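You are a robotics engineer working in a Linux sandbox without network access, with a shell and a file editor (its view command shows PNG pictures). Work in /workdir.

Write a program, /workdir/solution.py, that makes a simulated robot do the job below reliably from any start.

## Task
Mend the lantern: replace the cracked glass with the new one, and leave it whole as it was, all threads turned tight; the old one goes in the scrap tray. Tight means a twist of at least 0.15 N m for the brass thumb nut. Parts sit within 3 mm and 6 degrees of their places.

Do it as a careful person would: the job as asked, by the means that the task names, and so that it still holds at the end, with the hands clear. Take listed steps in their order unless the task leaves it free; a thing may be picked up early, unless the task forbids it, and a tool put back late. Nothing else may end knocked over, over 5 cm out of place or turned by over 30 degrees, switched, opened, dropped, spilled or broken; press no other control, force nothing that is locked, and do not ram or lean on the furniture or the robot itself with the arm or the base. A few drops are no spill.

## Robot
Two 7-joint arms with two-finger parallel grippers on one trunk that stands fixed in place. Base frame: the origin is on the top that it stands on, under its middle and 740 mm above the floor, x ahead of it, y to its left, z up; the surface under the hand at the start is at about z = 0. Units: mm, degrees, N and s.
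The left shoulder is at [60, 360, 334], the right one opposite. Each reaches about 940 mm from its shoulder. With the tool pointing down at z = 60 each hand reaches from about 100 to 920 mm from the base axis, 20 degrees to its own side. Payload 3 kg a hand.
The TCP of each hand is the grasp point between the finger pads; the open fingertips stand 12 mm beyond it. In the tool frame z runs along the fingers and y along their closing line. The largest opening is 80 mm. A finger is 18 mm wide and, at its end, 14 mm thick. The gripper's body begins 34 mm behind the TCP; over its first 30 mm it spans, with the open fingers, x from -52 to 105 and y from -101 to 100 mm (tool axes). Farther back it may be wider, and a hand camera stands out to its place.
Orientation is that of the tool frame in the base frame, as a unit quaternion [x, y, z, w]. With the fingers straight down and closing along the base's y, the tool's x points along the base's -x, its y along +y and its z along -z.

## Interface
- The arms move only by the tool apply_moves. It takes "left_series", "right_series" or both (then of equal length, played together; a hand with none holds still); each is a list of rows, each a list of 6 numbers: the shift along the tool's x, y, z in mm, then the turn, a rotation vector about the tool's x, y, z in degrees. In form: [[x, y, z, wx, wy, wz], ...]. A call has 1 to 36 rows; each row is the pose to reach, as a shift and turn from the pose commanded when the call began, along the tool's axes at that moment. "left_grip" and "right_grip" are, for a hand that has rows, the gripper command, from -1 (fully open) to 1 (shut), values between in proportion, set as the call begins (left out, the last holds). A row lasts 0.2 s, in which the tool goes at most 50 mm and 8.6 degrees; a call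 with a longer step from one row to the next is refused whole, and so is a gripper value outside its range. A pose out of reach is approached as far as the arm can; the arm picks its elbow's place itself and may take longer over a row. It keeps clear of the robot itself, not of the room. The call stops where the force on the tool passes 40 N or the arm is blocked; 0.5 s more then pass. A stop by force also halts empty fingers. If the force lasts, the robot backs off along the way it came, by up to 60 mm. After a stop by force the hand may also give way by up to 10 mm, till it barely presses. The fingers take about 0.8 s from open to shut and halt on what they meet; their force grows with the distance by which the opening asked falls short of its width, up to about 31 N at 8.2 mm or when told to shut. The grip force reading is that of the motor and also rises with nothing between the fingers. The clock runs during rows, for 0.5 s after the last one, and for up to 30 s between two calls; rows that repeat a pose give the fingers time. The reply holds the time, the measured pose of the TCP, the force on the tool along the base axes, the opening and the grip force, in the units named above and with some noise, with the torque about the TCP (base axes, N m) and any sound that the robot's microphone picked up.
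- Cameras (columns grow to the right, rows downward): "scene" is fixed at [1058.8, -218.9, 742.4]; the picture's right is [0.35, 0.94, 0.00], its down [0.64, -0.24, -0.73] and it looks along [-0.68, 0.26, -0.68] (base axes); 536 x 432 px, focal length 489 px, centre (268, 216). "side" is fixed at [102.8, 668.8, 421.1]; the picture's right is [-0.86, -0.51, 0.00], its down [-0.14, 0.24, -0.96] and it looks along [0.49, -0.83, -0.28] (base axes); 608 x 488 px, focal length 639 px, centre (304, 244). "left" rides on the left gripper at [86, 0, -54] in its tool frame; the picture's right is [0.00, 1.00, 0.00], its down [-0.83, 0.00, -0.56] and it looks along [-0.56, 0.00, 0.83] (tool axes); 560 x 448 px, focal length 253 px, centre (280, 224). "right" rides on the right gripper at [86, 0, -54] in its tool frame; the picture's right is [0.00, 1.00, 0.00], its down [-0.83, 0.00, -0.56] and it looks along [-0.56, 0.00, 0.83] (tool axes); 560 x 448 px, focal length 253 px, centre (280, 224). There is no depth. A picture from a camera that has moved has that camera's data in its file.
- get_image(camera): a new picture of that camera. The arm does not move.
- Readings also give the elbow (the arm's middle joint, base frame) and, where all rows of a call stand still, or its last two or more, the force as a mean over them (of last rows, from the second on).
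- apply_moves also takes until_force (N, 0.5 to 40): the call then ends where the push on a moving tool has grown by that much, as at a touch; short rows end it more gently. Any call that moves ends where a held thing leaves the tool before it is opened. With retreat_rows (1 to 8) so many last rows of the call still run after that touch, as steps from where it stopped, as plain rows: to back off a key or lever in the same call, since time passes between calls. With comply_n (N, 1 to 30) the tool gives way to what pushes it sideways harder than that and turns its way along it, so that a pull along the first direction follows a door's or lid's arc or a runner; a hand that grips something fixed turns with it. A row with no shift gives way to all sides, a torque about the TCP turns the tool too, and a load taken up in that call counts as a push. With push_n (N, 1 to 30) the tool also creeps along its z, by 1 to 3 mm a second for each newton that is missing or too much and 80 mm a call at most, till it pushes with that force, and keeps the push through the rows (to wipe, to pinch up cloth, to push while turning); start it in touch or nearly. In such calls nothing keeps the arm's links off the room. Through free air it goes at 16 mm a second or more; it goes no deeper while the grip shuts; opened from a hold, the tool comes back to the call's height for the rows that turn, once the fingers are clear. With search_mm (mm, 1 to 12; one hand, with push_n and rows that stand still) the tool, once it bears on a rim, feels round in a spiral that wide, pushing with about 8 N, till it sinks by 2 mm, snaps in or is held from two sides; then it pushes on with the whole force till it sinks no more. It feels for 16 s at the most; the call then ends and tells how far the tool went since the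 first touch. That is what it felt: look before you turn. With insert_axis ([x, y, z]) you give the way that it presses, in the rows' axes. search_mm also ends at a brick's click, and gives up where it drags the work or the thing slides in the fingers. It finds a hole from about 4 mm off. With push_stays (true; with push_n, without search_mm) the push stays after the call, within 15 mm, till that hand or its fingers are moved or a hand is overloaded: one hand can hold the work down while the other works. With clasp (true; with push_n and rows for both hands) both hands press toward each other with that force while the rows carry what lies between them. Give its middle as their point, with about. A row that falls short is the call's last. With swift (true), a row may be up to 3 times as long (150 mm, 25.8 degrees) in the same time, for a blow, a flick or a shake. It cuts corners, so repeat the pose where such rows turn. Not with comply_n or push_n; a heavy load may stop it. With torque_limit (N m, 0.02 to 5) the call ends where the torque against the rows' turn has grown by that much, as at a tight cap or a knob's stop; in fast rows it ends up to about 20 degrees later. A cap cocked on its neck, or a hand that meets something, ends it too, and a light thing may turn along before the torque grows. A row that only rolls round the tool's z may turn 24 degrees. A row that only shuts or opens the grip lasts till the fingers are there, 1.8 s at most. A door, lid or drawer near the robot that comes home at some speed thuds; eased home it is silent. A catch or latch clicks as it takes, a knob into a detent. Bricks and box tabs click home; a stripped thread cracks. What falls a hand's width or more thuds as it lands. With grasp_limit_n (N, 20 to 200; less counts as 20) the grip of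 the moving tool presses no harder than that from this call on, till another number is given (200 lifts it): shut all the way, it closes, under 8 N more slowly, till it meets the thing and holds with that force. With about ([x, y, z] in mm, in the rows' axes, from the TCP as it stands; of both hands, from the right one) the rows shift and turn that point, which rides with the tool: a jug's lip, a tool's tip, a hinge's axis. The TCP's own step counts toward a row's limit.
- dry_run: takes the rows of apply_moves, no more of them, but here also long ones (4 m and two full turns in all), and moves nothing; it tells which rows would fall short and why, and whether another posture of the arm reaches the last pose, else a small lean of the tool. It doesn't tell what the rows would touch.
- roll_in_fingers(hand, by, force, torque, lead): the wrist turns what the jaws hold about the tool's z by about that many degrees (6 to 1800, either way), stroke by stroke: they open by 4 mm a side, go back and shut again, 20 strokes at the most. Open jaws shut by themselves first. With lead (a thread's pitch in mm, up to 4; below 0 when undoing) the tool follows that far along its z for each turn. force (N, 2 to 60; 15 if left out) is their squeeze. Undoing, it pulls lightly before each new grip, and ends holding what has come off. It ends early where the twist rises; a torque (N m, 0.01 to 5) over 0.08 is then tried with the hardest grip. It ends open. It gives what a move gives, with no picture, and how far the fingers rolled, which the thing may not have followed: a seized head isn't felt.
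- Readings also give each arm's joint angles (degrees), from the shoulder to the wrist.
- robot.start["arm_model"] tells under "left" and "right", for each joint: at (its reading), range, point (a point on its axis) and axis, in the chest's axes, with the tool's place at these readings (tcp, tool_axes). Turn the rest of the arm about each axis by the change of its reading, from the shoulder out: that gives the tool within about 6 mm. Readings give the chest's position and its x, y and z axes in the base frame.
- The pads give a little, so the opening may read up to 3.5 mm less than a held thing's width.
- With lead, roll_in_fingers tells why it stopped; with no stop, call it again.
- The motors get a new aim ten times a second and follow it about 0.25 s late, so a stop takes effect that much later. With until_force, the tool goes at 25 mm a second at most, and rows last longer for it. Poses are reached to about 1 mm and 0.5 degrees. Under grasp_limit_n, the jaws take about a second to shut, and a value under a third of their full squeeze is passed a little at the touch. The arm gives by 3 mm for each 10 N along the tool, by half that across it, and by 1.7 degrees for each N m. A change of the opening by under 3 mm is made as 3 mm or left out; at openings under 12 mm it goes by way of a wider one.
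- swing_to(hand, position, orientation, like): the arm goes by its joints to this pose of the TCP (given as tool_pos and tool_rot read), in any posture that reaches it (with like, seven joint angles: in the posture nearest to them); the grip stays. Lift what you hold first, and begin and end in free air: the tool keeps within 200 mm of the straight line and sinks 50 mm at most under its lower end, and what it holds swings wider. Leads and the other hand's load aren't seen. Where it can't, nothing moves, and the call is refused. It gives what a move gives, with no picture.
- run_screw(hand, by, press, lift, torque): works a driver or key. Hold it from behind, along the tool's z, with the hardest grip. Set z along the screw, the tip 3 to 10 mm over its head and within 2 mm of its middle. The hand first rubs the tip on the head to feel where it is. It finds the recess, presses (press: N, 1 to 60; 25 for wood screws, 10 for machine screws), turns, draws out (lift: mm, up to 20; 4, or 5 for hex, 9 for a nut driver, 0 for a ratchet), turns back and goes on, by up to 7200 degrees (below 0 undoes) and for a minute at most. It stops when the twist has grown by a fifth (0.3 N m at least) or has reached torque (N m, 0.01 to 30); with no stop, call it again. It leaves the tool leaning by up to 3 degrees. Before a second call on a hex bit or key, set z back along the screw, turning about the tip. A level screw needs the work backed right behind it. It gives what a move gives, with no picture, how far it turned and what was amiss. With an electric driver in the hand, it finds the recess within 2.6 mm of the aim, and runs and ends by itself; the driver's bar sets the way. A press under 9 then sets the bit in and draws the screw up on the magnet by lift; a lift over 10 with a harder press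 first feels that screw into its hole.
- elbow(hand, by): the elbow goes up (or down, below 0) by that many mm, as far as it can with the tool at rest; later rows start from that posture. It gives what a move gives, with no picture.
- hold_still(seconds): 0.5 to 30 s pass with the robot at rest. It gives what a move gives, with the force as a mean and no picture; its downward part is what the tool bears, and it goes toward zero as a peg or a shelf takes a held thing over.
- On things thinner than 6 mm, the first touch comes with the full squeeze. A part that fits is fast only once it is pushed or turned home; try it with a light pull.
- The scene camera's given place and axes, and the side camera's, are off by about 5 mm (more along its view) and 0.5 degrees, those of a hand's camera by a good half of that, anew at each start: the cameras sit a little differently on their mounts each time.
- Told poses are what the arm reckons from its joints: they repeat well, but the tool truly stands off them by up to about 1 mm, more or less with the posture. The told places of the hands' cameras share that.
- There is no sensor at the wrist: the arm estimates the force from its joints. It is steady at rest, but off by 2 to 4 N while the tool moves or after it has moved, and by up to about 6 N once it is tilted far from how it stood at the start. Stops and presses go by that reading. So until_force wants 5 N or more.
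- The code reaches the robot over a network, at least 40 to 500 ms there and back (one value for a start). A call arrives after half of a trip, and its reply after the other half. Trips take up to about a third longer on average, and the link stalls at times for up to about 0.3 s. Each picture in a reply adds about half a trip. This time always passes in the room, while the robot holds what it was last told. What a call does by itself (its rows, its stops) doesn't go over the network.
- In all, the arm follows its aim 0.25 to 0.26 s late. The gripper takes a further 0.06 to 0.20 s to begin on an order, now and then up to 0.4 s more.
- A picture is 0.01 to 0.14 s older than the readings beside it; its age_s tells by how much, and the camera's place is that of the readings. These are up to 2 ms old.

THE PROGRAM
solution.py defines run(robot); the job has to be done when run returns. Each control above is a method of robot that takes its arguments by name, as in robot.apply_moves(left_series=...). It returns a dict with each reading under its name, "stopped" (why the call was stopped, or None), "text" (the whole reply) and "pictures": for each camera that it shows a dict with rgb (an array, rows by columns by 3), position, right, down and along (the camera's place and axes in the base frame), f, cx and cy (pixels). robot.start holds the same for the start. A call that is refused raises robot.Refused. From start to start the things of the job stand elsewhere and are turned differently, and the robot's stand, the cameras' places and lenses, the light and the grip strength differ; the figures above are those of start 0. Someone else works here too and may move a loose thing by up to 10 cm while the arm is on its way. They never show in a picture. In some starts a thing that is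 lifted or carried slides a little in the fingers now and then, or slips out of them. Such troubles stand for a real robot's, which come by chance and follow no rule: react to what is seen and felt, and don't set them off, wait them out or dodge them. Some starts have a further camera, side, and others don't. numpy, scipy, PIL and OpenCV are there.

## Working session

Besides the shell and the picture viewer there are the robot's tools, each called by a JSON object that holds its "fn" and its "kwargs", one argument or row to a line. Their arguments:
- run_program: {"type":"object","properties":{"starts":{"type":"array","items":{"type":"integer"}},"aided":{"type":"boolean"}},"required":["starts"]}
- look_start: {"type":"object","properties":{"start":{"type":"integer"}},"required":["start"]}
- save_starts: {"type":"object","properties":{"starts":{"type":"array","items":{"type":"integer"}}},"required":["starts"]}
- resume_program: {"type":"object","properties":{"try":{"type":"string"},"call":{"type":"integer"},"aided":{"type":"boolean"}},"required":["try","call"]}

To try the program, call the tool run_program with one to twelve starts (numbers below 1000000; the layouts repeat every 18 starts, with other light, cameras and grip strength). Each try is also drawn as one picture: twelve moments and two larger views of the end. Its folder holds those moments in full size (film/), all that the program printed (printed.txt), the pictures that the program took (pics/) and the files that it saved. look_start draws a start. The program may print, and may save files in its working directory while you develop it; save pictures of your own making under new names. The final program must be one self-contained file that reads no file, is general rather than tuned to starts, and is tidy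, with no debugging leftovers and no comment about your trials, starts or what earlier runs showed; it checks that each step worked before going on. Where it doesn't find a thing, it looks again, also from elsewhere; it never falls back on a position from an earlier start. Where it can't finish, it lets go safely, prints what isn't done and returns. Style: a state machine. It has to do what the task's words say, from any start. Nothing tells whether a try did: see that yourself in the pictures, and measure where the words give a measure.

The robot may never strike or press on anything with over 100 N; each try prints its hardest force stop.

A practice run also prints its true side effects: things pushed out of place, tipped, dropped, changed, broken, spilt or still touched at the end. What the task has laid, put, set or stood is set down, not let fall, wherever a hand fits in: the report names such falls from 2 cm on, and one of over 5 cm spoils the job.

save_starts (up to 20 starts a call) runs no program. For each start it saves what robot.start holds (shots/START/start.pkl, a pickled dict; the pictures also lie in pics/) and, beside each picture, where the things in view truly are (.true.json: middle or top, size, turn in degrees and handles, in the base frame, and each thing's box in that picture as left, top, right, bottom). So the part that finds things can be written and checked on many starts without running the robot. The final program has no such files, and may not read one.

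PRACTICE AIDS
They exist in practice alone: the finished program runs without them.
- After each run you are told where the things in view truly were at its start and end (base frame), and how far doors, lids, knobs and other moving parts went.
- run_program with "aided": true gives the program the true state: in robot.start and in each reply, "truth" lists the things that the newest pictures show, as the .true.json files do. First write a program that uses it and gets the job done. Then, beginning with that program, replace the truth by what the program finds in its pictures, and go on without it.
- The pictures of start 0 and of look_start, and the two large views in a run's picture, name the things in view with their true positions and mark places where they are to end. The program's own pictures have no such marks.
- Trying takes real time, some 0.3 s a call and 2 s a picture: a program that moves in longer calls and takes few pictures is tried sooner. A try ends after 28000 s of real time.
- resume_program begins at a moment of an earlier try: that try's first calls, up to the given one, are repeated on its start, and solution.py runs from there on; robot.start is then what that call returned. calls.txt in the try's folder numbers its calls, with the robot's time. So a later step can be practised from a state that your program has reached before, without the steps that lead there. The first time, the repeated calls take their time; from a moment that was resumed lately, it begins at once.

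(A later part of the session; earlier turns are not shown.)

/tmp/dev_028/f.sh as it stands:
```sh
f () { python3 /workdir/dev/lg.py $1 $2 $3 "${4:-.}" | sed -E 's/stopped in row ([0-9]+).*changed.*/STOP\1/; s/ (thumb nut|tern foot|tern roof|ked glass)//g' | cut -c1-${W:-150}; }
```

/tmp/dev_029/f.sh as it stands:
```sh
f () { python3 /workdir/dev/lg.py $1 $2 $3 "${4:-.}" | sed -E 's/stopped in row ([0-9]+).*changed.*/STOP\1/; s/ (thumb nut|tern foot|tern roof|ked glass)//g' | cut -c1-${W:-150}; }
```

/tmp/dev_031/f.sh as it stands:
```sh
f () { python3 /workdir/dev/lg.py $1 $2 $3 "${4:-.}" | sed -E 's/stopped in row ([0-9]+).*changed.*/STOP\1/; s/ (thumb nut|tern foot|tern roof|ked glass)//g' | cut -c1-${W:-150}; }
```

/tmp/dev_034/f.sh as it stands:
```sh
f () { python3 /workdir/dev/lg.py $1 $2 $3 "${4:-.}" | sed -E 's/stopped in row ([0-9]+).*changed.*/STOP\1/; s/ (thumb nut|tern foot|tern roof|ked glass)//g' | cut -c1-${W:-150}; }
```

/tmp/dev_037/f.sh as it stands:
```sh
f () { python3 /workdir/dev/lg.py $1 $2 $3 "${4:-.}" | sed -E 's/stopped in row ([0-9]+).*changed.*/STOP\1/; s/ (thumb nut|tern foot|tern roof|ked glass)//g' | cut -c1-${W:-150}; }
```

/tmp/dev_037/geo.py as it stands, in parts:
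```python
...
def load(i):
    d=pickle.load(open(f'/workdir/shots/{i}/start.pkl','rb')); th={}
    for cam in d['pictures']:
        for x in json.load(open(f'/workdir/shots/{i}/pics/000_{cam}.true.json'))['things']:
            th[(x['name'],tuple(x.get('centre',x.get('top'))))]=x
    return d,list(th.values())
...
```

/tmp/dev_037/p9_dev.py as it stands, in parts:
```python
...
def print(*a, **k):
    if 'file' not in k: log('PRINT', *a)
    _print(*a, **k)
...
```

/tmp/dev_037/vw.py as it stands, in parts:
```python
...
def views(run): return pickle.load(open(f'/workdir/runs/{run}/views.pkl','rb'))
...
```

```bash
cd /workdir; cat dev/x9.py; ls runs/039_start443; . dev/f.sh; W=200 f 039_start443 335 440 | head -120
```

```text
def experiment(j):
    """drops a nut beside the lantern, once on the way out and once on the way in; forces MAKE_ROOM"""
    rng = j.robot.rng; take, seat = Job.take, Job.seat; st = dict(out=int(rng.random() < 0.7), back=int(rng.random() < 0.4))
    def drop(self, arm, part):
        a = bearing(arm.aim.place - self.lantern.place)
        for _ in range(20):
            goal = Pose(at_height(self.lantern.place + rng.uniform(86, 96) * heading(a + rng.uniform(-50, 50)), 175.0), arm.aim.axes)
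            if arm.spans(goal) and lift_needed(arm.discs(goal, 40.0), self.blocks(['lantern']), 8.0) < 0: break
        else: return
        arm.move(Pose(at_height(arm.aim.place, 215.0), arm.aim.axes)); arm.move(goal.raised(40.0))
        arm.move(goal.raised(max(lift_needed(arm.discs(goal, 40.0), self.blocks(), 4.0), 0)))
        arm.load = None; arm.grip(32.0); arm.play([arm.aim] * 3); part.lose(arm.pose.place); self.troubles[State.PICK_UP, part] = 2
        log('PRINT INJECTED DROP beside', goal.place); raise Trouble('the nut left the fingers')
    def t(self, arm, part, pose):
        was = part.where
        take(self, arm, part, pose)
        if part in self.nuts and was is Where.LANTERN:
            st['out'] -= 1
            if st['out'] == -1: drop(self, arm, part)
    def s(self, arm, *a):
        if arm.load in self.nuts:
            st['back'] -= 1
            if st['back'] == -1: drop(self, arm, arm.load)
        seat(self, arm, *a)
    Job.take, Job.seat = t, s
    tighten = Job.tighten
    def tt(self, nut):
        tighten(self, nut)
        if all(n.tight for n in self.nuts):
            self.first_yaw = self.lantern.yaw + (20 if wrap(self.first_yaw - self.lantern.yaw) > 0 else -20); log('PRINT INJECTED yaw', self.first_yaw)
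    Job.tighten = tt
    j.run()
calls.txt
dev.txt
film
film.png
pics
printed.txt
snaps.pkl
solution.py
views.pkl
[335] guesses nut [49, 50, 51] ['[473.1 -22. 18.9] t29 s0.66', '[465.3 -25.1 38.2] t70 s0.54', '[469.9 48.1 133.5] t56 s0.17'] 
[335] guesses nut [49, 50, 51] ['[475.4 -18.1 6. ] t0 s0.60'] 
[335] fit NUT [49, 50, 51] [431.1 -1. 138.7] y0.0 t0.0 d[2. 1.5 1.7] s0.21 BAD 
[335] fit NUT_UNDERSIDE [49, 50, 51] [431. -0.9 139.2] y0.0 t0.0 d[1.9 1.6 2.2] s0.28 BAD 
[335] fit NUT [49, 50, 51] [473.7 -21. -1.3] y0.0 t0.0 d[ 0.6 1. -14.1] s0.65 BAD 
[335] fit NUT_UNDERSIDE [49, 50, 51] [473.7 -21. -1.1] y0.0 t0.0 d[ 0.6 1. -13.9] s0.65 BAD 
[335] fit NUT [49, 50, 51] [473.6 -21.1 -0.7] y0.0 t0.0 d[ 8.3 4. -32.9] s0.66 BAD 
[335] fit NUT_UNDERSIDE [49, 50, 51] [473.6 -21.1 -0.7] y0.0 t0.0 d[ 8.3 4. -33. ] s0.66 BAD 
[335] fit NUT [49, 50, 51] [473.1 51.7 118.1] y0.0 t0.0 d[ 3.2 3.5 -9.4] s0.10 BAD 
[335] fit NUT_UNDERSIDE [49, 50, 51] [472.8 51.4 121.8] y0.0 t0.0 d[ 3. 3.3 -5.6] s0.08 BAD 
[335] fit NUT [49, 50, 51] [473.7 -21. -1.1] y0.0 t0.0 d[-1.8 -2.9 -1.1] s0.65 BAD 
[335] fit NUT_UNDERSIDE [49, 50, 51] [473.7 -21. -1.4] y0.0 t0.0 d[-1.7 -2.9 -1.4] s0.66 BAD 
[335] fit NUT [49, 50, 51] [470.3 -22. 2. ] y8.3 t41.5 d[ 1.5 -0. -12.7] s0.12 BAD 
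[335] fit NUT_UNDERSIDE [49, 50, 51] [469.8 -21.5 3.8] y3.8 t39.4 d[ 1. 0.5 -10.8] s0.12 BAD 
[335] fit NUT [49, 50, 51] [471.1 -23.1 0.5] y6.2 t42.4 d[ 1. 1.9 -14.1] s0.21 BAD 
[335] fit NUT_UNDERSIDE [49, 50, 51] [471.2 -23.1 0.4] y6.5 t42.3 d[ 1.2 1.9 -14.2] s0.15 BAD 
[335] fit NUT [49, 50, 51] [474.5 -20.4 -1.2] y2.0 t5.6 d[ 1.4 5.8 -15.8] s0.67 BAD 
[335] fit NUT_UNDERSIDE [49, 50, 51] [474.3 -20.8 -1. ] y1.7 t4.2 d[ 1.2 5.4 -15.6] s0.66 BAD 
[335] fit NUT [49, 50, 51] [475.3 -19.8 -0.7] y5.3 t11.8 d[ -0.8 5.2 -15.3] s0.67 BAD 
[335] fit NUT_UNDERSIDE [49, 50, 51] [475.4 -19.8 -0.9] y5.3 t11.9 d[ -0.7 5.2 -15.5] s0.71 ok 
[335] fit NUT [49, 50, 51] [475.3 -19.4 -0.6] y4.4 t13.3 d[ -2. 2.6 -15.2] s0.67 BAD 
[335] fit NUT_UNDERSIDE [49, 50, 51] [475.4 -19.4 -0.7] y4.5 t13.9 d[ -1.9 2.6 -15.4] s0.71 ok 
[335] fit NUT [49, 50, 51] [475.3 -17.6 0.7] y4.8 t22.7 d[ -0.8 1.4 -13.9] s0.56 BAD 
[335] fit NUT_UNDERSIDE [49, 50, 51] [475.3 -15.9 2.8] y12.0 t37.9 d[ -0.8 3.1 -11.8] s0.38 BAD 
[335] fit NUT [49, 50, 51] [475.2 -15.2 3.5] y1.5 t55.0 d[ 2.1 2.5 -11.1] s0.25 BAD 
[335] fit NUT_UNDERSIDE [49, 50, 51] [475.3 -15.3 3.2] y1.9 t56.6 d[ 2.3 2.5 -11.4] s0.31 BAD 
[335] fit NUT [49, 50, 51] [471.6 -15.7 1.3] y-21.2 t55.8 d[ 1.5 3.3 -13.3] s0.23 BAD 
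[335] fit NUT_UNDERSIDE [49, 50, 51] [471.5 -15.8 1.1] y-21.6 t56.3 d[ 1.4 3.3 -13.5] s0.12 BAD 
[335] fit NUT [49] [474.5 -20.1 3.2] y5.8 t10.5 d[-0.8 -0.3 4.1] s1.00 ok 
[335] fit NUT_UNDERSIDE [49] [474.6 -19.8 2.5] y5.9 t11.3 d[-0.8 0. 3.3] s1.00 ok 
[335] fit NUT [50] [476.3 -20. 0.2] y5.3 t17.0 d[ 0.9 -0.2 1. ] s1.00 ok 
[335] fit NUT_UNDERSIDE [50] [476.3 -20.2 -0.9] y5.0 t14.9 d[ 0.9 -0.4 -0. ] s1.00 ok 
[335] fit NUT [51] [485.3 -25. -1.4] y4.9 t11.0 d[ 9.9 -5.1 -0.5] s0.30 BAD 
[335] fit NUT_UNDERSIDE [51] [485. -22.2 12.4] y5.6 t22.1 d[ 9.7 -2.4 13.3] s0.06 BAD 
[335] PRINT noted nut ASTRAY [474.3 -20.5 5. ] tilt 12 axis -147 
[335] STATE MAKE_ROOM nut dry 14 real 776 cpu 9 
[337] r 17 G0.03 [388. 34.3 241.1] y48.2 tilt0.1 e2 F[-1.0, 0.4, 1.7] Tz-0.1 w38.5 g0.0 
[338] fit LANTERN [52] [387.6 34.9 0. ] y-224.9 t0.0 d[-0.5 0.8 0. ] s0.71 ok 
[339] r 2 [388. 35.1 241.2] y45.3 tilt0.2 e2 F[-1.8, 0.1, 0.6] Tz-0.05 w38.5 g0.1 
[340] r 2 [387.9 34.6 241.1] y45.3 tilt0.4 e2 F[-2.9, 0.3, 0.5] Tz-0.04 w38.5 g0.2 
[341] r 2 [387.8 34.7 241. ] y44.8 tilt0.1 e2 F[-3.0, 1.1, -0.3] Tz-0.04 w38.5 g0.1 
[342] r 16 {'until_force': 7.0} [387. 34.1 165.3] y44.8 tilt0.1 e12 F[-1.6, 1.3, 3.2] Tz-0.03 w38.5 g0.0 
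[343] fit LANTERN [53] [388.3 34. 0. ] y-222.0 t0.0 d[ 0.7 -0.9 0. ] s0.53 ok 
[344] r 2 [388.7 34.3 166.6] y48.0 tilt0.1 e14 F[-2.6, 0.8, 1.3] Tz-0.04 w38.5 g0.0 
[345] r 2 [387.6 34.2 165.5] y48.0 tilt0.1 e14 F[-1.8, 2.2, 0.9] Tz-0.02 w38.5 g0.0 
[346] r 2 [388.9 34.2 166.6] y48.1 tilt0.4 e12 F[-2.7, 0.7, 0.5] Tz0.0 w38.5 g0.0 
[347] r 1 G1.0 [388.7 34.1 166.4] y48.1 tilt0.4 e12 F[-2.7, 0.6, 0.6] Tz0.01 w27.6 g42.1 
[349] r 24 {'until_force': 20.0} [318.1 69.4 167.2] y48.2 tilt0.3 e14 F[5.3, -3.2, 0.0] Tz-0.22 w27.6 g42.0 
[350] r 2 [318.4 69.3 166.8] y48.3 tilt0.5 e13 F[0.0, -0.3, 0.1] Tz-0.14 w27.6 g42.1 
[351] r 1 G-0.5 [318.4 69.4 166.8] y48.3 tilt0.5 e13 F[-0.6, 0.3, 0.2] Tz-0.14 w59.5 g0.0 
[352] r 9 [318.6 68.6 251.7] y48.3 tilt0.5 e-4 F[-1.6, 0.3, -0.8] Tz-0.12 w59.5 g0.2 
[353] fit LANTERN [54] [321.6 70. 0. ] y-221.9 t0.0 d[ 4.1 -0.4 0. ] s0.81 ok 
[353] STATE SEARCH nut dry 16 real 822 cpu 9 
[355] r 14 G-1.0 [409.3 -76.1 450.3] y39.5 tilt0.3 e-16 F[-1.3, 1.6, 0.0] Tz-0.14 w79.6 g0.0 
[358] r 13 G-1.0 [384.4 56.9 450.3] y-40.7 tilt0.3 e-15 F[-1.5, 0.9, 0.2] Tz-0.17 w79.6 g0.1 
[361] r 23 G-1.0 [ 534.5 -126.1 449.4] y-240.8 tilt0.6 e-3 F[-1.7, 3.2, -1.0] Tz0.1 w79.6 g0.1 
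[362] guesses nut [55, 56, 57] ['[474.8 -18.3 12.7] t89 s0.76'] 
[364] r 17 G-1.0 [474.8 -18.4 145.4] y-250.3 tilt0.1 e11 F[-1.0, 0.7, 0.4] Tz-0.07 w79.6 g0.0 
[367] r 12 G-1.0 [475. -17.9 145.1] y39.5 tilt0.4 e-1 F[0.3, 0.8, 0.2] Tz-0.09 w79.6 g0.0 
[370] r 12 G-1.0 [475.1 -17.9 145.2] y-30.4 tilt0.3 e-13 F[-1.3, 1.1, 0.4] Tz-0.05 w79.6 g0.0 
[371] guesses nut [58, 59, 60] ['[471.4 -21.3 13.4] t49 s0.92'] 
[371] guesses nut [58, 59, 60] ['[473.3 -21.1 6. ] t0 s0.79'] 
[371] fit NUT [58, 59, 60] [473.4 -21.2 -0. ] y0.0 t0.0 d[-1.4 -2.9 -6.7] s0.75 ok 
[371] fit NUT_UNDERSIDE [58, 59, 60] [473.3 -21.1 -0. ] y0.0 t0.0 d[-1.4 -2.8 -6.7] s0.83 ok 
[371] fit NUT [58, 59, 60] [473.4 -21.2 0. ] y0.0 t0.0 d[ 2. 0.1 -7.4] s0.75 ok 
[371] fit NUT_UNDERSIDE [58, 59, 60] [473.3 -21.1 -0. ] y0.0 t0.0 d[ 2. 0.1 -7.4] s0.83 ok 
[371] fit NUT [58, 59, 60] [473.4 -21.2 -0. ] y0.0 t0.0 d[ 0.1 -0.1 -0. ] s0.75 ok 
[371] fit NUT_UNDERSIDE [58, 59, 60] [473.3 -21.1 -0. ] y0.0 t0.0 d[ 0. -0. -0.] s0.83 ok 
[371] fit NUT [58] [473.6 -22.3 2.3] y0.0 t1.5 d[ 0.2 -1.2 2.3] s0.76 ok 
[371] fit NUT_UNDERSIDE [58] [473.3 -21.6 0.9] y0.0 t1.6 d[-0.1 -0.4 0.9] s0.69 ok 
[371] fit NUT [59] [473.2 -21.4 1.2] y0.0 t1.0 d[-0.1 -0.2 1.2] s0.62 BAD 
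[371] fit NUT_UNDERSIDE [59] [473.3 -21.3 0.8] y0.0 t0.5 d[-0. -0.2 0.8] s0.86 ok 
[371] fit NUT [60] [472.6 -20.6 1.7] y0.0 t1.6 d[-0.7 0.5 1.7] s0.75 ok 
[371] fit NUT_UNDERSIDE [60] [473. -20.9 0.9] y0.0 t1.4 d[-0.3 0.2 0.9] s0.86 ok 
[371] PRINT noted nut ASTRAY [473.3 -21.1 6. ] tilt 180 axis -90 
[371] STATE PICK_UP nut dry 22 real 861 cpu 11 
[373] r 12 G-0.1 [473.4 -20.8 94.8] y15.5 tilt0.2 e-9 F[-2.3, 1.7, 0.6] Tz0.01 w43.4 g0.1 
[374] r 2 [473.4 -20.8 94.7] y15.5 tilt0.2 e-9 F[-2.6, 1.7, 0.7] Tz0.02 w43.4 g0.0 
[375] r 2 [473.4 -20.8 94.7] y15.1 tilt0.2 e-9 F[-2.0, 1.2, 0.7] Tz0.02 w43.4 g0.0 
[376] r 2 [473.4 -21.8 95.9] y15.1 tilt0.3 e-10 F[-0.9, 1.5, -0.1] Tz-0.01 w43.4 g0.1 
[377] r 16 {'until_force': 7.0} [474.2 -21.8 20.8] y15.1 tilt0.3 e-11 F[-1.0, 0.7, 2.0] Tz0.15 w43.4 g0.0 
[378] r 2 [473.1 -20.7 19.7] y15.5 tilt0.2 e-10 F[0.2, 0.9, 1.9] Tz0.18 w43.4 g0.2 
[379] r 2 [473.1 -21.9 19.6] y15.5 tilt0.2 e-10 F[0.0, 1.8, 1.5] Tz0.18 w43.4 g0.1 
[380] r 2 [473. -20.6 20.9] y15.1 tilt0.5 e-11 F[-0.6, 1.0, 0.1] Tz0.13 w43.4 g0.2 
[381] r 1 G1.0 [473.1 -20.7 20.6] y14.9 tilt0.3 e-10 F[-1.8, 0.4, 2.4] Tz0.13 w27.0 g41.0 
[382] r 11 {'until_force': 12.0} [472.6 -20.8 66.2] y14.9 tilt0.2 e-10 F[-2.3, 1.6, -4.4] Tz-0.08 w27.0 g41.9 
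[383] fit NUT [61] [472.4 -20.1 58.8] y14.9 t178.9 d[-0.4 1.2 1.2] s0.00 BAD [472.0, -19.0, 52.0] y-157.0 t179 | [531.0, 132.0, 6.0] y159.0 t0 
[383] best_fit 0 of 33 
[383] fit NUT [61] [475.7 -19.9 60.7] y14.9 t145.8 d[-1.3 0.2 1.9] s0.56 BAD [472.0, -19.0, 52.0] y-157.0 t179 | [531.0, 132.0, 6.0] y159.0 t0 
[383] STATE PUT_ASIDE nut dry 23 real 899 cpu 12 
[385] r 30 [437.6 229.7 47.7] y-238.6 tilt42.1 e19 F[-0.5, -0.9, -3.4] Tz-0.11 w25.5 g42.0 
[386] fit NUT [62] [441.4 225.7 41.6] y-238.6 t130.1 d[-0.7 -0.3 0.2] s0.38 BAD [443.0, 223.0, 36.0] y-39.0 t150 | [531.0, 132.0, 6.0] y159.0 t0 
[386] best_fit 11 of 33 
[386] fit NUT [62] [441. 227.9 35. ] y-238.6 t167.7 d[ 0.2 -1.2 -3.8] s0.56 BAD [443.0, 223.0, 36.0] y-39.0 t150 | [531.0, 132.0, 6.0] y159.0 t0 
[387] r 2 [436.9 229.9 47.4] y-233.9 tilt42.2 e21 F[0.0, 1.2, 0.3] Tz-0.22 w25.5 g42.5 
[388] r 10 {'until_force': 7.0} [437.4 230.1 35.6] y-234.1 tilt41.5 e21 F[-0.6, 1.0, 0.5] Tz-0.24 w25.5 g42.0 STOP10
[389] fit NUT [63] [442.5 226.6 29. ] y-234.0 t132.2 d[ 0.4 -0.1 -0.2] s0.25 BAD [443.0, 224.0, 24.0] y-34.0 t156 | [531.0, 132.0, 6.0] y159.0 t0 
[389] best_fit 11 of 33 
[389] fit NUT [63] [441.4 228.5 22. ] y-234.1 t167.4 d[ 0.8 -1.3 -4.6] s0.56 BAD [443.0, 224.0, 24.0] y-34.0 t156 | [531.0, 132.0, 6.0] y159.0 t0 
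[390] r 26 {'until_force': 6.0} [437.8 230.2 35. ] y-234.1 tilt41.2 e22 F[-2.7, 1.0, 2.1] Tz-0.09 w25.5 g41.8 STOP3
[391] r 1 G-0.0 [438. 230.1 35.1] y-233.9 tilt42.3 e21 F[-1.2, 1.9, 0.8] Tz-0.28 w43.7 g0.4 
[392] r 6 [407.6 254.3 77.5] y-233.9 tilt42.3 e21 F[-2.0, 0.4, -0.2] Tz-0.1 w43.4 g0.1 ['heard: thud'] 
[392] STATE SEARCH nut dry 24 real 952 cpu 15 
[394] r 36 G-1.0 [368. 127.1 448.8] y56.6 tilt1.1 e2 F[-1.5, 1.6, 0.0] Tz-0.11 w80.1 g0.1 
[394] PRINT SEARCH: the right arm did not get there: out of reach 
[396] r 3 {'until_force': 15.0} [367.9 127.7 459. ] y56.7 tilt1.1 e1 F[-1.1, 0.7, -1.3] Tz-0.18 w80.1 g0.0 
[396] STATE PUT_BACK None dry 26 real 962 cpu 15 
[398] r 14 G0.03 [321.5 69.4 241.2] y48.5 tilt0.1 e-0 F[-1.7, 1.2, 0.7] Tz-0.23 w39.0 g0.0 
[399] fit LANTERN [64] [320.9 69.5 0. ] y-222.6 t0.0 d[-0.8 -0.5 0. ] s0.98 ok 
[400] r 2 [320.4 69.6 241.6] y47.5 tilt0.1 e-0 F[-1.2, 1.5, 0.1] Tz-0.27 w39.0 g0.0 
[401] r 2 [321.7 69.6 240.7] y47.0 tilt0.1 e-0 F[-2.3, 0.8, 0.7] Tz-0.25 w39.0 g0.0 
[402] r 2 [320.6 69.7 240.7] y47.5 tilt0.1 e-1 F[-2.1, 1.6, 0.8] Tz-0.26 w39.0 g0.0 
[403] r 16 {'until_force': 7.0} [320.3 69.7 165.7] y47.5 tilt0.0 e3 F[-2.1, 1.7, 1.4] Tz-0.07 w39.0 g0.0 
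[404] fit LANTERN [65] [321.2 69.7 0. ] y-222.0 t0.0 d[0.3 0.2 0. ] s0.41 ok 
[405] r 2 [321.5 69.7 165.9] y48.1 tilt0.0 e2 F[-2.3, 1.2, 0.9] Tz-0.09 w39.0 g0.1 
[406] r 2 [321.5 69.7 165.9] y48.1 tilt0.0 e2 F[-2.3, 1.1, 1.0] Tz-0.09 w39.0 g0.0 
[407] r 2 [320.9 69.5 166.4] y48.1 tilt0.1 e3 F[-1.0, 1.9, 0.1] Tz-0.08 w39.0 g0.1 
[408] r 1 G1.0 [321. 69.5 166.5] y47.5 tilt0.0 e3 F[-0.5, 0.7, 0.0] Tz-0.1 w27.6 g41.8 
[410] r 22 {'until_force': 20.0} [385.9 34.6 166.6] y44.8 tilt0.2 e-0 F[-8.1, 4.1, 1.5] Tz-0.19 w27.6 g41.9 
[411] r 2 [385.9 34.6 166.6] y44.8 tilt0.2 e-0 F[-7.1, 1.2, 2.4] Tz-0.23 w27.6 g42.3 
```

```bash
cd /workdir; grep -n "heard\|STOP" runs/039_start443/dev.txt | cut -c1-200 | tail -40; cat dev/f.sh; grep -n "tray" runs/039_start443/dev.txt | cut -c1-200 | head -20
```

```text
309:[322 t488.4]     r 1 {'right_grip': 0.19999999999999996} [443.5 -36.4 175.2] y-188.9 tilt0.2 e6 F[-1.5, 0.2, 1.6] Tz-0.11 w32.0 g0.1  ['heard: thud']
420:[392 t611.5]     r 6  [407.6 254.3  77.5] y-233.9 tilt42.3 e21 F[-2.0, 0.4, -0.2] Tz-0.1 w43.4 g0.1  ['heard: thud']
f () { python3 /workdir/dev/lg.py $1 $2 $3 "${4:-.}" | sed -E 's/stopped in row ([0-9]+).*changed.*/STOP\1/; s/ (thumb nut|tern foot|tern roof|ked glass)//g' | cut -c1-${W:-150}; }
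614:[556 t924.7] PRINT SCRAP: the tray is not where it was
630:[577 t962.1] PRINT LOOK_AGAIN: the tray is not in sight
637:[589 t979.6] PRINT LOOK_AGAIN: the tray is not in sight
644:[601 t997.3] PRINT LOOK_AGAIN: the tray is not in sight
651:[613 t1017.7] PRINT LOOK_AGAIN: the tray is not in sight
658:[625 t1038.3] PRINT LOOK_AGAIN: the tray is not in sight
665:[637 t1057.5] PRINT LOOK_AGAIN: the tray is not in sight
673:[650 t1079.8] PRINT LOOK_AGAIN: the tray is not in sight
680:[662 t1099.3] PRINT LOOK_AGAIN: the tray is not in sight
```

View /workdir/runs/039_start443/film.png

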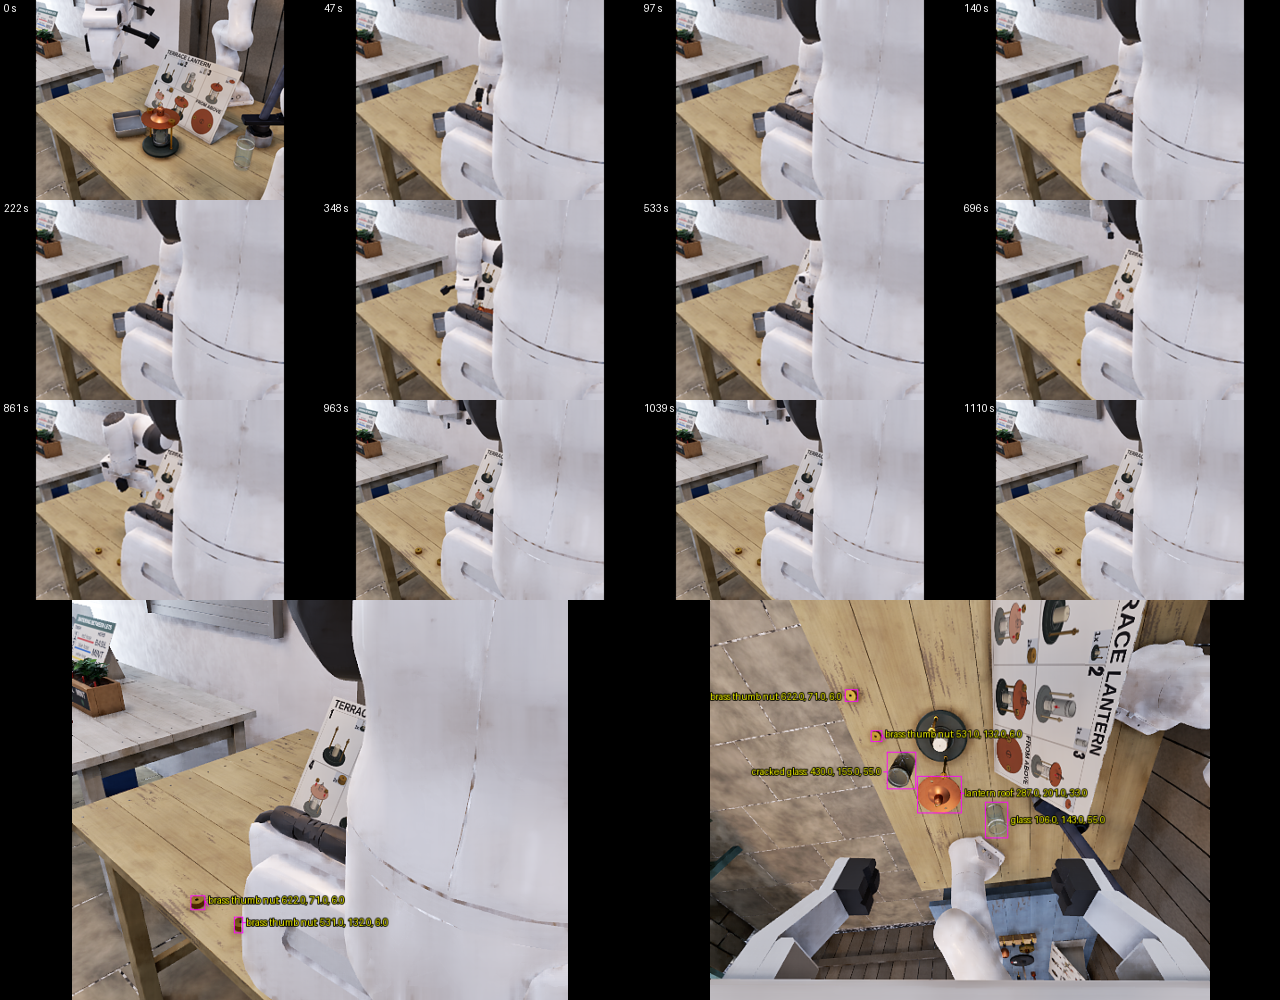

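```bash
cd /workdir; cat dev/p9_dev.py | head -120; awk -F'[][ t]+' '{print}' runs/039_start443/dev.txt | grep -v " fit \|guesses" | sed -n '/^\[35[0-9] /,/^\[44[0-9] /p' | cut -c1-170 | head -90
```

```text
# ===== development wrapper (never part of the final program)
import pickle, time as _time, traceback
np.set_printoptions(precision=1, suppress=True, linewidth=250)
_LOG = open('dev.txt', 'w'); _J = [None]; _N = [0]; _VIEWS = []
def log(*a):
    j = _J[0]; print(f"[{_N[0]} t{j.readings['time_s'] if j else 0}]", *a, file=_LOG, flush=True)
def truth(*names):
    t = _J[0].readings.get('truth') or []
    return ' | '.join(f"{x['name'][-9:]} {x.get('centre')} y{x.get('yaw')} t{x.get('tilt')}" for x in t if any(n in x['name'] for n in names))
def sway(h, r):
    a = [a for a in _J[0].arms if a.side == h][0]; P = Pose(r[h+'_tool_pos'], Rotation.from_quat(r[h+'_tool_rot']).as_matrix())
    return (np.array(r[h+'_elbow']) - a.shoulder) @ unit(np.cross(a.wrist(P) - a.shoulder, UP))
class _R:
    def __init__(s, r): s.r = r; s.start = r.start; s.Refused = r.Refused; s.dry = s.drops = 0; s.rng = np.random.default_rng(int(r.start['pictures']['scene']['rgb'].sum()) if 'scene' in r.start.get('pictures', {}) else 1)
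    def dropping(s, k):
        j = _J[0]; h = 'left' if 'left_series' in k else 'right'; arm = [a for a in j.arms if a.side == h][0]; rows = k[h+'_series']
        if not arm.load or len(k) > 1 or len(rows) < 5 or s.drops >= MAXDROPS or not re.search(DROPWHAT, arm.load.name): return None
        if s.rng.random() > (DROP / 3 if arm.load.name == 'nut' else DROP) or j.lantern.place[1] > 200: return None
        n = int(s.rng.integers(1, len(rows))); s.drops += 1
        s.r.apply_moves(**{h+'_series': rows[:n]}); s.r.apply_moves(**{h+'_series': [[0.0]*6]*3, h+'_grip': 1 - (arm.load.span + 9) / 40})
        s.r.apply_moves(**{h+'_series': [[0.0]*6]*3 + [[0, 0, -25.0, 0, 0, 0]]})
        r = s.r.apply_moves(**{h+'_series': [[0.0]*6], h+'_grip': 1.0}); _N[0] += 3
        log('PRINT INJECTED DROP', arm.load.name, r[h+'_tool_pos']); r['stopped'] = 'the held thing left the tool'; return r
    def __getattr__(s, name):
        def f(**k):
            if name == 'dry_run': s.dry += 1
            try: r = s.dropping(k) if name == 'apply_moves' and DROP else None; r = r or getattr(s.r, name)(**k)
            except s.r.Refused as e:
                _N[0] += 1; log('REFUSED', name, e); raise
            _N[0] += 1
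            if name == 'dry_run': s.text = r['text']
            if name == 'get_image' and 'truth' in r: _J[0].readings['truth'] = r['truth']
            if name in ('apply_moves', 'swing_to', 'elbow'):
                h = k.get('hand') or ('left' if 'left_series' in k else 'right')
                P = Pose(r[h+'_tool_pos'], Rotation.from_quat(r[h+'_tool_rot']).as_matrix())
                o = {a: b for a, b in k.items() if 'series' not in a and name != 'swing_to'}
                log('   ', h[0], len(k.get(h+'_series', [])), o or '', P.place, f"y{P.yaw:.1f} tilt{180-P.tilt:.1f} e{sway(h, r):.0f} F{r[h+'_contact_force']} Tz{r[h+'_wrist_torque'][2]} w{r[h+'_grip_width']} g{r[h+'_grasp_force']}", r['stopped'] or '', [l for l in r['text'].split('\n') if 'sound' in l.lower() or 'heard' in l.lower() or 'out of reach' in l] or '')
            return r
        return f
_fit = fit
def best_fit(views, shape, poses, freedom, reach=8.0):
    R = [_fit(views, shape, p, freedom, reach) for p in poses]; k = max(range(len(R)), key=lambda i: (R[i].good, R[i].support))
    log('  best_fit', k, 'of', len(R)); return fit(views, shape, poses[k], freedom, reach)
def fit(views, shape, pose, freedom, reach=8.0, camera=None):
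    r = _fit(views, shape, pose, freedom, reach, camera)
    name = [k for k, v in globals().items() if v is shape and k.isupper()] or ['LANTERN']
    log('  fit', name[0], [getattr(v, 'n', -1) for v in views], r.pose.place, f"y{r.pose.yaw:.1f} t{r.pose.tilt:.1f} d{r.pose.place-pose.place} s{r.support:.2f}", 'ok' if r.good else 'BAD', camera.mount if camera else '',
        truth({'NUT': 'nut', 'NUT_UNDERSIDE': 'nut', 'ROOF': 'roof', 'ROOF_RIM': 'roof', 'GLASS': 'glass', 'LANTERN': 'foot', 'ROD_TIP': 'foot'}.get(name[0], '?')))
    return r
_reaches = Arm.reaches
def reaches(self, poses):
    n = _reaches(self, poses)
    if n < len(poses):
        m = re.search(r'\(row \d+: (.*?);', self.robot.text); p = poses[n]
        log('   dry', self.side[0], f"{n}/{len(poses)} at {p.place.round()} y{wrap(p.yaw):.0f} roll{self.roll(p):.0f} to {poses[-1].place.round()} y{wrap(poses[-1].yaw):.0f}", m and m[1].replace('the arm would meet', ''))
    return n
Arm.reaches = reaches
_guesses = Workplace.guesses
def guesses(self, part, views, *a, **k):
    r = _guesses(self, part, views, *a, **k)
    log('  guesses', part.name, [v.n for v in views], [f"{part.middle(p)} t{p.tilt:.0f} s{v:.2f}" for p, v in r], truth(part.name.split()[-1])); return r
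Workplace.guesses = guesses
_note = Workplace.note
def note(self, part, pose):
    _note(self, part, pose); log('PRINT noted', part.name, part.where.name, part.middle(part.pose), f'tilt {part.pose.tilt:.0f} axis {bearing(part.pose.axes[:, 2]):.0f}', truth(part.name.split()[-1]))
Workplace.note = note
_view = Workplace.view
def view(self, name):
    v = _view(self, name); v.n = len(_VIEWS)
    _VIEWS.append(dict(n=v.n, call=_N[0], cam=name, jpg=cv2.imencode('.png', v.rgb.astype('u1'))[1], told=(v.told.place, v.told.axes), f=v.focal, c=v.centre, mount=v.camera.mount.copy(), wood=v.camera.wood, limbs=v.limbs,
                       tool=v.tool and (v.tool.place, v.tool.axes), opening=v.opening, load=v.load, truth=self.readings.get('truth'), state=getattr(self, 'now', None)))
    return v
Workplace.view = view
_next = Job.next_state
def next_state(self):
    s, p = _next(self); self.now = (s.name, p and p.name)
    log('STATE', s.name, p and p.name, 'dry', self.robot.dry, f'real {_time.time()-self.t0:.0f} cpu {_time.process_time():.0f}')
    snap = {k: v for k, v in self.__dict__.items() if k not in ('robot', 'readings')}
    try:
        for a in self.arms: a.robot = a.readings = None
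        _SNAPS[_N[0]] = _dump(snap)
    finally:
        for a in self.arms: a.robot, a.readings = self.robot, self.readings
    if STOP_AT and s.name == STOP_AT: return State.DONE, None
    return s, p
Job.next_state = next_state
_SNAPS = {}
_screw = Job.screw_in
def screw_in(self, *a):
    t = _screw(self, *a)
    if t is not None: log('TWIST', round(float(t), 2))
    return t
Job.screw_in = screw_in
def _dump(o):
    import io
    class P(pickle.Pickler):
        def persistent_id(s, x):
            for k, v in globals().items():
                if v is x and (isinstance(x, (type, Shape, Body)) or callable(x)) and getattr(x, '__module__', __name__) == __name__ and not k.startswith('_'): return k
    b = io.BytesIO(); P(b).dump(o); return b.getvalue()
def _load(b):
    import io
    class U(pickle.Unpickler):
        def persistent_load(s, k): return globals()[k]
    return U(io.BytesIO(b)).load()
_print = print
def print(*a, **k):
    if 'file' not in k: log('PRINT', *a)
    _print(*a, **k)
def run(robot):
    r = _R(robot)
    if RESUME:
        _N[0] = RESUME[0]; j = Job.__new__(Job); j.__dict__.update(_load(RESUME[1]))
        j.robot, j.readings = r, dict(robot.start)
        for a in j.arms: a.robot, a.readings = r, j.readings
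    else: j = Job(r)
    j.t0 = _time.time(); _J[0] = j
    try:
[350 t533.1]     r 2  [318.4  69.3 166.8] y48.3 tilt0.5 e13 F[0.0, -0.3, 0.1] Tz-0.14 w27.6 g42.1  
[351 t534.3]     r 1 {'right_grip': -0.5} [318.4  69.4 166.8] y48.3 tilt0.5 e13 F[-0.6, 0.3, 0.2] Tz-0.14 w59.5 g0.0  
[352 t535.8]     r 9  [318.6  68.6 251.7] y48.3 tilt0.5 e-4 F[-1.6, 0.3, -0.8] Tz-0.12 w59.5 g0.2  
[353 t538.3] STATE SEARCH nut dry 16 real 822 cpu 9
[355 t538.3]     r 14 {'right_grip': -1.0} [409.3 -76.1 450.3] y39.5 tilt0.3 e-16 F[-1.3, 1.6, 0.0] Tz-0.14 w79.6 g0.0  
[358 t542.8]     r 13 {'right_grip': -1.0} [384.4  56.9 450.3] y-40.7 tilt0.3 e-15 F[-1.5, 0.9, 0.2] Tz-0.17 w79.6 g0.1  
[361 t547.0]     r 23 {'right_grip': -1.0} [ 534.5 -126.1  449.4] y-240.8 tilt0.6 e-3 F[-1.7, 3.2, -1.0] Tz0.1 w79.6 g0.1  
[364 t553.3]     r 17 {'right_grip': -1.0} [474.8 -18.4 145.4] y-250.3 tilt0.1 e11 F[-1.0, 0.7, 0.4] Tz-0.07 w79.6 g0.0  
[367 t558.6]     r 12 {'right_grip': -1.0} [475.  -17.9 145.1] y39.5 tilt0.4 e-1 F[0.3, 0.8, 0.2] Tz-0.09 w79.6 g0.0  
[370 t562.6]     r 12 {'right_grip': -1.0} [475.1 -17.9 145.2] y-30.4 tilt0.3 e-13 F[-1.3, 1.1, 0.4] Tz-0.05 w79.6 g0.0  
[371 t566.6] PRINT noted nut ASTRAY [473.3 -21.1   6. ] tilt 180 axis -90 
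[371 t566.6] STATE PICK_UP nut dry 22 real 861 cpu 11
[373 t566.6]     r 12 {'right_grip': -0.10000000000000009} [473.4 -20.8  94.8] y15.5 tilt0.2 e-9 F[-2.3, 1.7, 0.6] Tz0.01 w43.4 g0.1  
[374 t572.1]     r 2  [473.4 -20.8  94.7] y15.5 tilt0.2 e-9 F[-2.6, 1.7, 0.7] Tz0.02 w43.4 g0.0  
[375 t573.4]     r 2  [473.4 -20.8  94.7] y15.1 tilt0.2 e-9 F[-2.0, 1.2, 0.7] Tz0.02 w43.4 g0.0  
[376 t574.6]     r 2  [473.4 -21.8  95.9] y15.1 tilt0.3 e-10 F[-0.9, 1.5, -0.1] Tz-0.01 w43.4 g0.1  
[377 t575.8]     r 16 {'until_force': 7.0} [474.2 -21.8  20.8] y15.1 tilt0.3 e-11 F[-1.0, 0.7, 2.0] Tz0.15 w43.4 g0.0  
[378 t579.8]     r 2  [473.1 -20.7  19.7] y15.5 tilt0.2 e-10 F[0.2, 0.9, 1.9] Tz0.18 w43.4 g0.2  
[379 t581.0]     r 2  [473.1 -21.9  19.6] y15.5 tilt0.2 e-10 F[0.0, 1.8, 1.5] Tz0.18 w43.4 g0.1  
[380 t582.2]     r 2  [473.  -20.6  20.9] y15.1 tilt0.5 e-11 F[-0.6, 1.0, 0.1] Tz0.13 w43.4 g0.2  
[381 t583.4]     r 1 {'right_grip': 1.0} [473.1 -20.7  20.6] y14.9 tilt0.3 e-10 F[-1.8, 0.4, 2.4] Tz0.13 w27.0 g41.0  
[382 t589.1]     r 11 {'until_force': 12.0} [472.6 -20.8  66.2] y14.9 tilt0.2 e-10 F[-2.3, 1.6, -4.4] Tz-0.08 w27.0 g41.9  
[383 t592.1]   best_fit 0 of 33
[383 t592.1] STATE PUT_ASIDE nut dry 23 real 899 cpu 12
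[385 t592.1]     r 30  [437.6 229.7  47.7] y-238.6 tilt42.1 e19 F[-0.5, -0.9, -3.4] Tz-0.11 w25.5 g42.0  
[386 t602.6]   best_fit 11 of 33
[387 t602.6]     r 2  [436.9 229.9  47.4] y-233.9 tilt42.2 e21 F[0.0, 1.2, 0.3] Tz-0.22 w25.5 g42.5  
[388 t604.7]     r 10 {'until_force': 7.0} [437.4 230.1  35.6] y-234.1 tilt41.5 e21 F[-0.6, 1.0, 0.5] Tz-0.24 w25.5 g42.0 stopped in row 10 (right hand): the force on the
[389 t607.7]   best_fit 11 of 33
[390 t607.7]     r 26 {'until_force': 6.0} [437.8 230.2  35. ] y-234.1 tilt41.2 e22 F[-2.7, 1.0, 2.1] Tz-0.09 w25.5 g41.8 stopped in row 3 (right hand): the force on the 
[391 t610.1]     r 1 {'right_grip': -0.08749999999999991} [438.  230.1  35.1] y-233.9 tilt42.3 e21 F[-1.2, 1.9, 0.8] Tz-0.28 w43.7 g0.4  
[392 t611.5]     r 6  [407.6 254.3  77.5] y-233.9 tilt42.3 e21 F[-2.0, 0.4, -0.2] Tz-0.1 w43.4 g0.1  ['heard: thud']
[392 t613.6] STATE SEARCH nut dry 24 real 952 cpu 15
[394 t613.6]     r 36 {'right_grip': -1.0} [368.  127.1 448.8] y56.6 tilt1.1 e2 F[-1.5, 1.6, 0.0] Tz-0.11 w80.1 g0.1  
[394 t622.5] PRINT SEARCH: the right arm did not get there: out of reach
[396 t622.5]     r 3 {'until_force': 15.0} [367.9 127.7 459. ] y56.7 tilt1.1 e1 F[-1.1, 0.7, -1.3] Tz-0.18 w80.1 g0.0  
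[396 t624.3] STATE PUT_BACK None dry 26 real 962 cpu 15
[398 t624.3]     r 14 {'right_grip': 0.03249999999999997} [321.5  69.4 241.2] y48.5 tilt0.1 e-0 F[-1.7, 1.2, 0.7] Tz-0.23 w39.0 g0.0  
[400 t628.7]     r 2  [320.4  69.6 241.6] y47.5 tilt0.1 e-0 F[-1.2, 1.5, 0.1] Tz-0.27 w39.0 g0.0  
[401 t630.4]     r 2  [321.7  69.6 240.7] y47.0 tilt0.1 e-0 F[-2.3, 0.8, 0.7] Tz-0.25 w39.0 g0.0  
[402 t631.5]     r 2  [320.6  69.7 240.7] y47.5 tilt0.1 e-1 F[-2.1, 1.6, 0.8] Tz-0.26 w39.0 g0.0  
[403 t632.7]     r 16 {'until_force': 7.0} [320.3  69.7 165.7] y47.5 tilt0.0 e3 F[-2.1, 1.7, 1.4] Tz-0.07 w39.0 g0.0  
[405 t636.7]     r 2  [321.5  69.7 165.9] y48.1 tilt0.0 e2 F[-2.3, 1.2, 0.9] Tz-0.09 w39.0 g0.1  
[406 t638.4]     r 2  [321.5  69.7 165.9] y48.1 tilt0.0 e2 F[-2.3, 1.1, 1.0] Tz-0.09 w39.0 g0.0  
[407 t639.6]     r 2  [320.9  69.5 166.4] y48.1 tilt0.1 e3 F[-1.0, 1.9, 0.1] Tz-0.08 w39.0 g0.1  
[408 t640.8]     r 1 {'right_grip': 1.0} [321.   69.5 166.5] y47.5 tilt0.0 e3 F[-0.5, 0.7, 0.0] Tz-0.1 w27.6 g41.8  
[410 t642.2]     r 22 {'until_force': 20.0} [385.9  34.6 166.6] y44.8 tilt0.2 e-0 F[-8.1, 4.1, 1.5] Tz-0.19 w27.6 g41.9  
[411 t647.8]     r 2  [385.9  34.6 166.6] y44.8 tilt0.2 e-0 F[-7.1, 1.2, 2.4] Tz-0.23 w27.6 g42.3  
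[412 t649.0]     r 1 {'right_grip': -0.5} [386.6  34.7 166.5] y44.8 tilt0.2 e0 F[-3.6, 0.9, 1.1] Tz-0.15 w60.6 g0.1  
[413 t650.3]     r 9  [385.9  33.8 251.7] y44.8 tilt0.2 e0 F[-1.4, 1.8, -0.5] Tz-0.1 w60.6 g0.1  
[414 t652.9] STATE PICK_UP roof dry 28 real 1006 cpu 16
[416 t652.9]     r 6 {'right_grip': 0.03249999999999997} [381.7  33.5 241.2] y43.1 tilt0.1 e1 F[-1.9, 0.8, 1.5] Tz0.04 w38.5 g0.0  
[418 t656.0]     r 2  [381.7  33.4 241.3] y43.1 tilt0.1 e-0 F[-1.9, 0.7, 1.4] Tz0.04 w38.5 g0.1  
[419 t657.7]     r 2  [381.7  33.4 241.3] y42.6 tilt0.1 e-0 F[-1.6, 0.4, 2.6] Tz0.03 w38.5 g0.0  
[420 t658.9]     r 2  [381.6  33.9 240.4] y43.1 tilt0.3 e0 F[-1.2, 0.9, 0.7] Tz-0.01 w38.5 g0.1  
[421 t660.0]     r 16 {'until_force': 7.0} [381.7  34.1 165.9] y43.1 tilt0.3 e1 F[-0.7, 2.3, 3.2] Tz0.03 w38.5 g0.0  
[423 t664.1]     r 2  [382.6  33.5 165.7] y45.3 tilt0.3 e2 F[-1.2, 1.4, 0.6] Tz-0.05 w38.5 g0.1  
[424 t665.8]     r 2  [382.7  33.4 165.6] y45.3 tilt0.3 e1 F[-1.1, 1.7, 1.0] Tz-0.09 w38.5 g0.0  
[425 t667.0]     r 2  [383.6  32.5 166.6] y45.5 tilt0.3 e1 F[-1.5, 0.5, 0.5] Tz-0.05 w38.5 g0.1  
[426 t668.1]     r 1 {'right_grip': 1.0} [383.5  32.5 166.7] y45.5 tilt0.3 e1 F[-1.5, 0.1, 1.5] Tz-0.1 w27.6 g41.3  
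[427 t669.3]     r 7 {'until_force': 12.0} [382.8  33.  192. ] y45.5 tilt0.2 e1 F[-1.0, 0.5, -3.9] Tz-0.16 w27.6 g41.6  
[428 t671.6] STATE PUT_ASIDE roof dry 29 real 1035 cpu 16
[430 t671.6]     r 27  [285.8 198.9  63.2] y56.0 tilt0.6 e16 F[-0.7, 0.4, -1.7] Tz-0.03 w27.6 g42.3  
[432 t679.5]     r 2  [286.4 199.   62.9] y55.9 tilt0.4 e15 F[-1.6, 0.6, -3.3] Tz-0.01 w27.6 g42.0  
[433 t681.2]     r 5 {'until_force': 7.0} [286.  199.2  48.5] y55.9 tilt0.4 e15 F[-1.5, 2.2, 0.1] Tz0.0 w27.6 g41.3  
[434 t683.1]     r 15 {'until_force': 6.0} [286.4 199.4  38.7] y55.9 tilt0.4 e16 F[-1.8, 0.8, -1.5] Tz-0.03 w27.6 g41.4 stopped in row 13 (right hand): the force on the t
[435 t686.5]     r 1 {'right_grip': -0.19250000000000012} [286.3 199.6  38.8] y55.9 tilt0.4 e16 F[-1.9, 0.8, 0.4] Tz-0.02 w47.6 g0.0  
[436 t687.7]     r 9  [285.8 199.1 125.4] y55.9 tilt0.4 e15 F[-1.1, 1.3, -1.1] Tz-0.09 w47.6 g0.1  
[437 t690.4] STATE SEARCH nut dry 30 real 1066 cpu 17
[439 t690.4]     r 17 {'right_grip': -1.0} [377.  126.8 449.3] y57.2 tilt0.1 e2 F[-2.2, 1.7, 0.1] Tz-0.15 w80.1 g0.1  
[442 t695.5]     r 13 {'right_grip': -1.0} [332.1 273.9 448.8] y-22.8 tilt0.4 e2 F[-3.0, 0.9, 0.4] Tz-0.14 w80.1 g0.0  
```

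```bash
cd /workdir; cat runs/039_start443/printed.txt | tail -30; ls runs/039_start443/pics | head -100 | tr '\n' ' '
```

```text
UNSCREW: the nut left the fingers
SEARCH: the right arm did not get there: out of reach
SCRAP: the tray is not where it was
LOOK_AGAIN: the tray is not in sight
LOOK_AGAIN: the tray is not in sight
LOOK_AGAIN: the tray is not in sight
LOOK_AGAIN: the tray is not in sight
LOOK_AGAIN: the tray is not in sight
LOOK_AGAIN: the tray is not in sight
LOOK_AGAIN: the tray is not in sight
LOOK_AGAIN: the tray is not in sight
Not done: the cracked glass is not in its place; the new glass is not in its place; the roof is not in its place; the nut is not tight; the nut is not tight.
000_left.json 000_left.png 000_right.json 000_right.png 000_scene.json 000_scene.png 000_side.json 000_side.png 001_scene.json 001_scene.png 002_side.json 002_side.png 003_right.json 003_right.png 004_left.json 004_left.png 011_right.json 011_right.png 015_right.json 015_right.png 019_right.json 019_right.png 023_right.json 023_right.png 026_right.json 026_right.png 030_right.json 030_right.png 034_right.json 034_right.png 038_right.json 038_right.png 041_right.json 041_right.png 050_right.json 050_right.png 055_right.json 055_right.png 075_right.json 075_right.png 077_right.json 077_right.png 099_right.json 099_right.png 101_right.json 101_right.png 123_right.json 123_right.png 125_right.json 125_right.png 146_right.json 146_right.png 148_right.json 148_right.png 171_right.json 171_right.png 173_right.json 173_right.png 195_right.json 195_right.png 197_right.json 197_right.png 216_right.json 216_right.png 222_right.json 222_right.png 229_right.json 229_right.png 232_right.json 232_right.png 236_right.json 236_right.png 238_right.json 238_right.png 246_right.json 246_right.png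 257_right.json 257_right.png 259_right.json 259_right.png 272_right.json 272_right.png 274_right.json 274_right.png 285_right.json 285_right.png 287_right.json 287_right.png 300_right.json 300_right.png 302_right.json 302_right.png 315_right.json 315_right.png 317_right.json 317_right.png 332_right.json 332_right.png 334_right.json 334_right.png 
```

```bash
cd /workdir; cat > /tmp/tr.py <<'E'
import pickle,sys,cv2,numpy as np
V=pickle.load(open('runs/039_start443/views.pkl','rb'))
ims=[]
for v in V:
    t=[ (x['name'],x.get('centre'),x.get('yaw'),x.get('tilt')) for x in (v['truth'] or []) if 'tray' in x['name']]
    if v['n']<3 or 45<v['n']<75: print(v['n'],v['call'],v['cam'],v['state'],t)
for n in (55,57,58,59,60,61,62,64,67,68,69,70):
    im=cv2.imdecode(V[n]['jpg'],1)[:,:,::-1].copy(); im=cv2.resize(im,(420,336)); cv2.putText(im,f"{n} c{V[n]['call']}",(5,20),0,0.7,(0,255,255),2); ims.append(im)
cv2.imwrite('/tmp/tr.png',np.vstack([np.hstack(ims[i:i+4]) for i in (0,4,8)]))
E
python3 /tmp/tr.py
```

```text
0 1 scene ('SURVEY', None) [('scrap tray', [526.0, -98.0, 18.0], 106.0, 0)]
1 2 side ('SURVEY', None) [('scrap tray', [526.0, -98.0, 18.0], 106.0, 0)]
2 3 right ('SURVEY', None) [('scrap tray', [526.0, -98.0, 18.0], 106.0, 0)]
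46 305 right ('UNSCREW', 'nut') [('scrap tray', [526.0, -98.0, 18.0], 106.0, 0)]
47 307 right ('UNSCREW', 'nut') [('scrap tray', [526.0, -98.0, 18.0], 106.0, 0)]
48 318 right ('UNSCREW', 'nut') [('scrap tray', [526.0, -98.0, 18.0], 106.0, 0)]
49 329 right ('SEARCH', 'nut') []
50 332 right ('SEARCH', 'nut') []
51 335 right ('SEARCH', 'nut') []
52 338 right ('MAKE_ROOM', 'nut') []
53 343 right ('MAKE_ROOM', 'nut') []
54 353 right ('MAKE_ROOM', 'nut') []
55 356 right ('SEARCH', 'nut') []
56 359 right ('SEARCH', 'nut') []
57 362 right ('SEARCH', 'nut') []
58 365 right ('SEARCH', 'nut') []
59 368 right ('SEARCH', 'nut') []
60 371 right ('SEARCH', 'nut') []
61 383 right ('PICK_UP', 'nut') [('scrap tray', [523.0, -96.0, 64.0], 105.0, 0)]
62 386 right ('PUT_ASIDE', 'nut') [('scrap tray', [497.0, 297.0, 54.0], -148.0, 23)]
63 389 right ('PUT_ASIDE', 'nut') [('scrap tray', [490.0, 301.0, 46.0], -144.0, 17)]
64 399 right ('PUT_BACK', None) []
65 404 right ('PUT_BACK', None) []
66 414 right ('PUT_BACK', None) []
67 417 right ('PICK_UP', 'roof') []
68 422 right ('PICK_UP', 'roof') []
69 428 right ('PICK_UP', 'roof') []
70 431 right ('PUT_ASIDE', 'roof') []
71 437 right ('PUT_ASIDE', 'roof') []
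72 440 right ('SEARCH', 'nut') []
73 443 right ('SEARCH', 'nut') []
74 446 right ('SEARCH', 'nut') []
```

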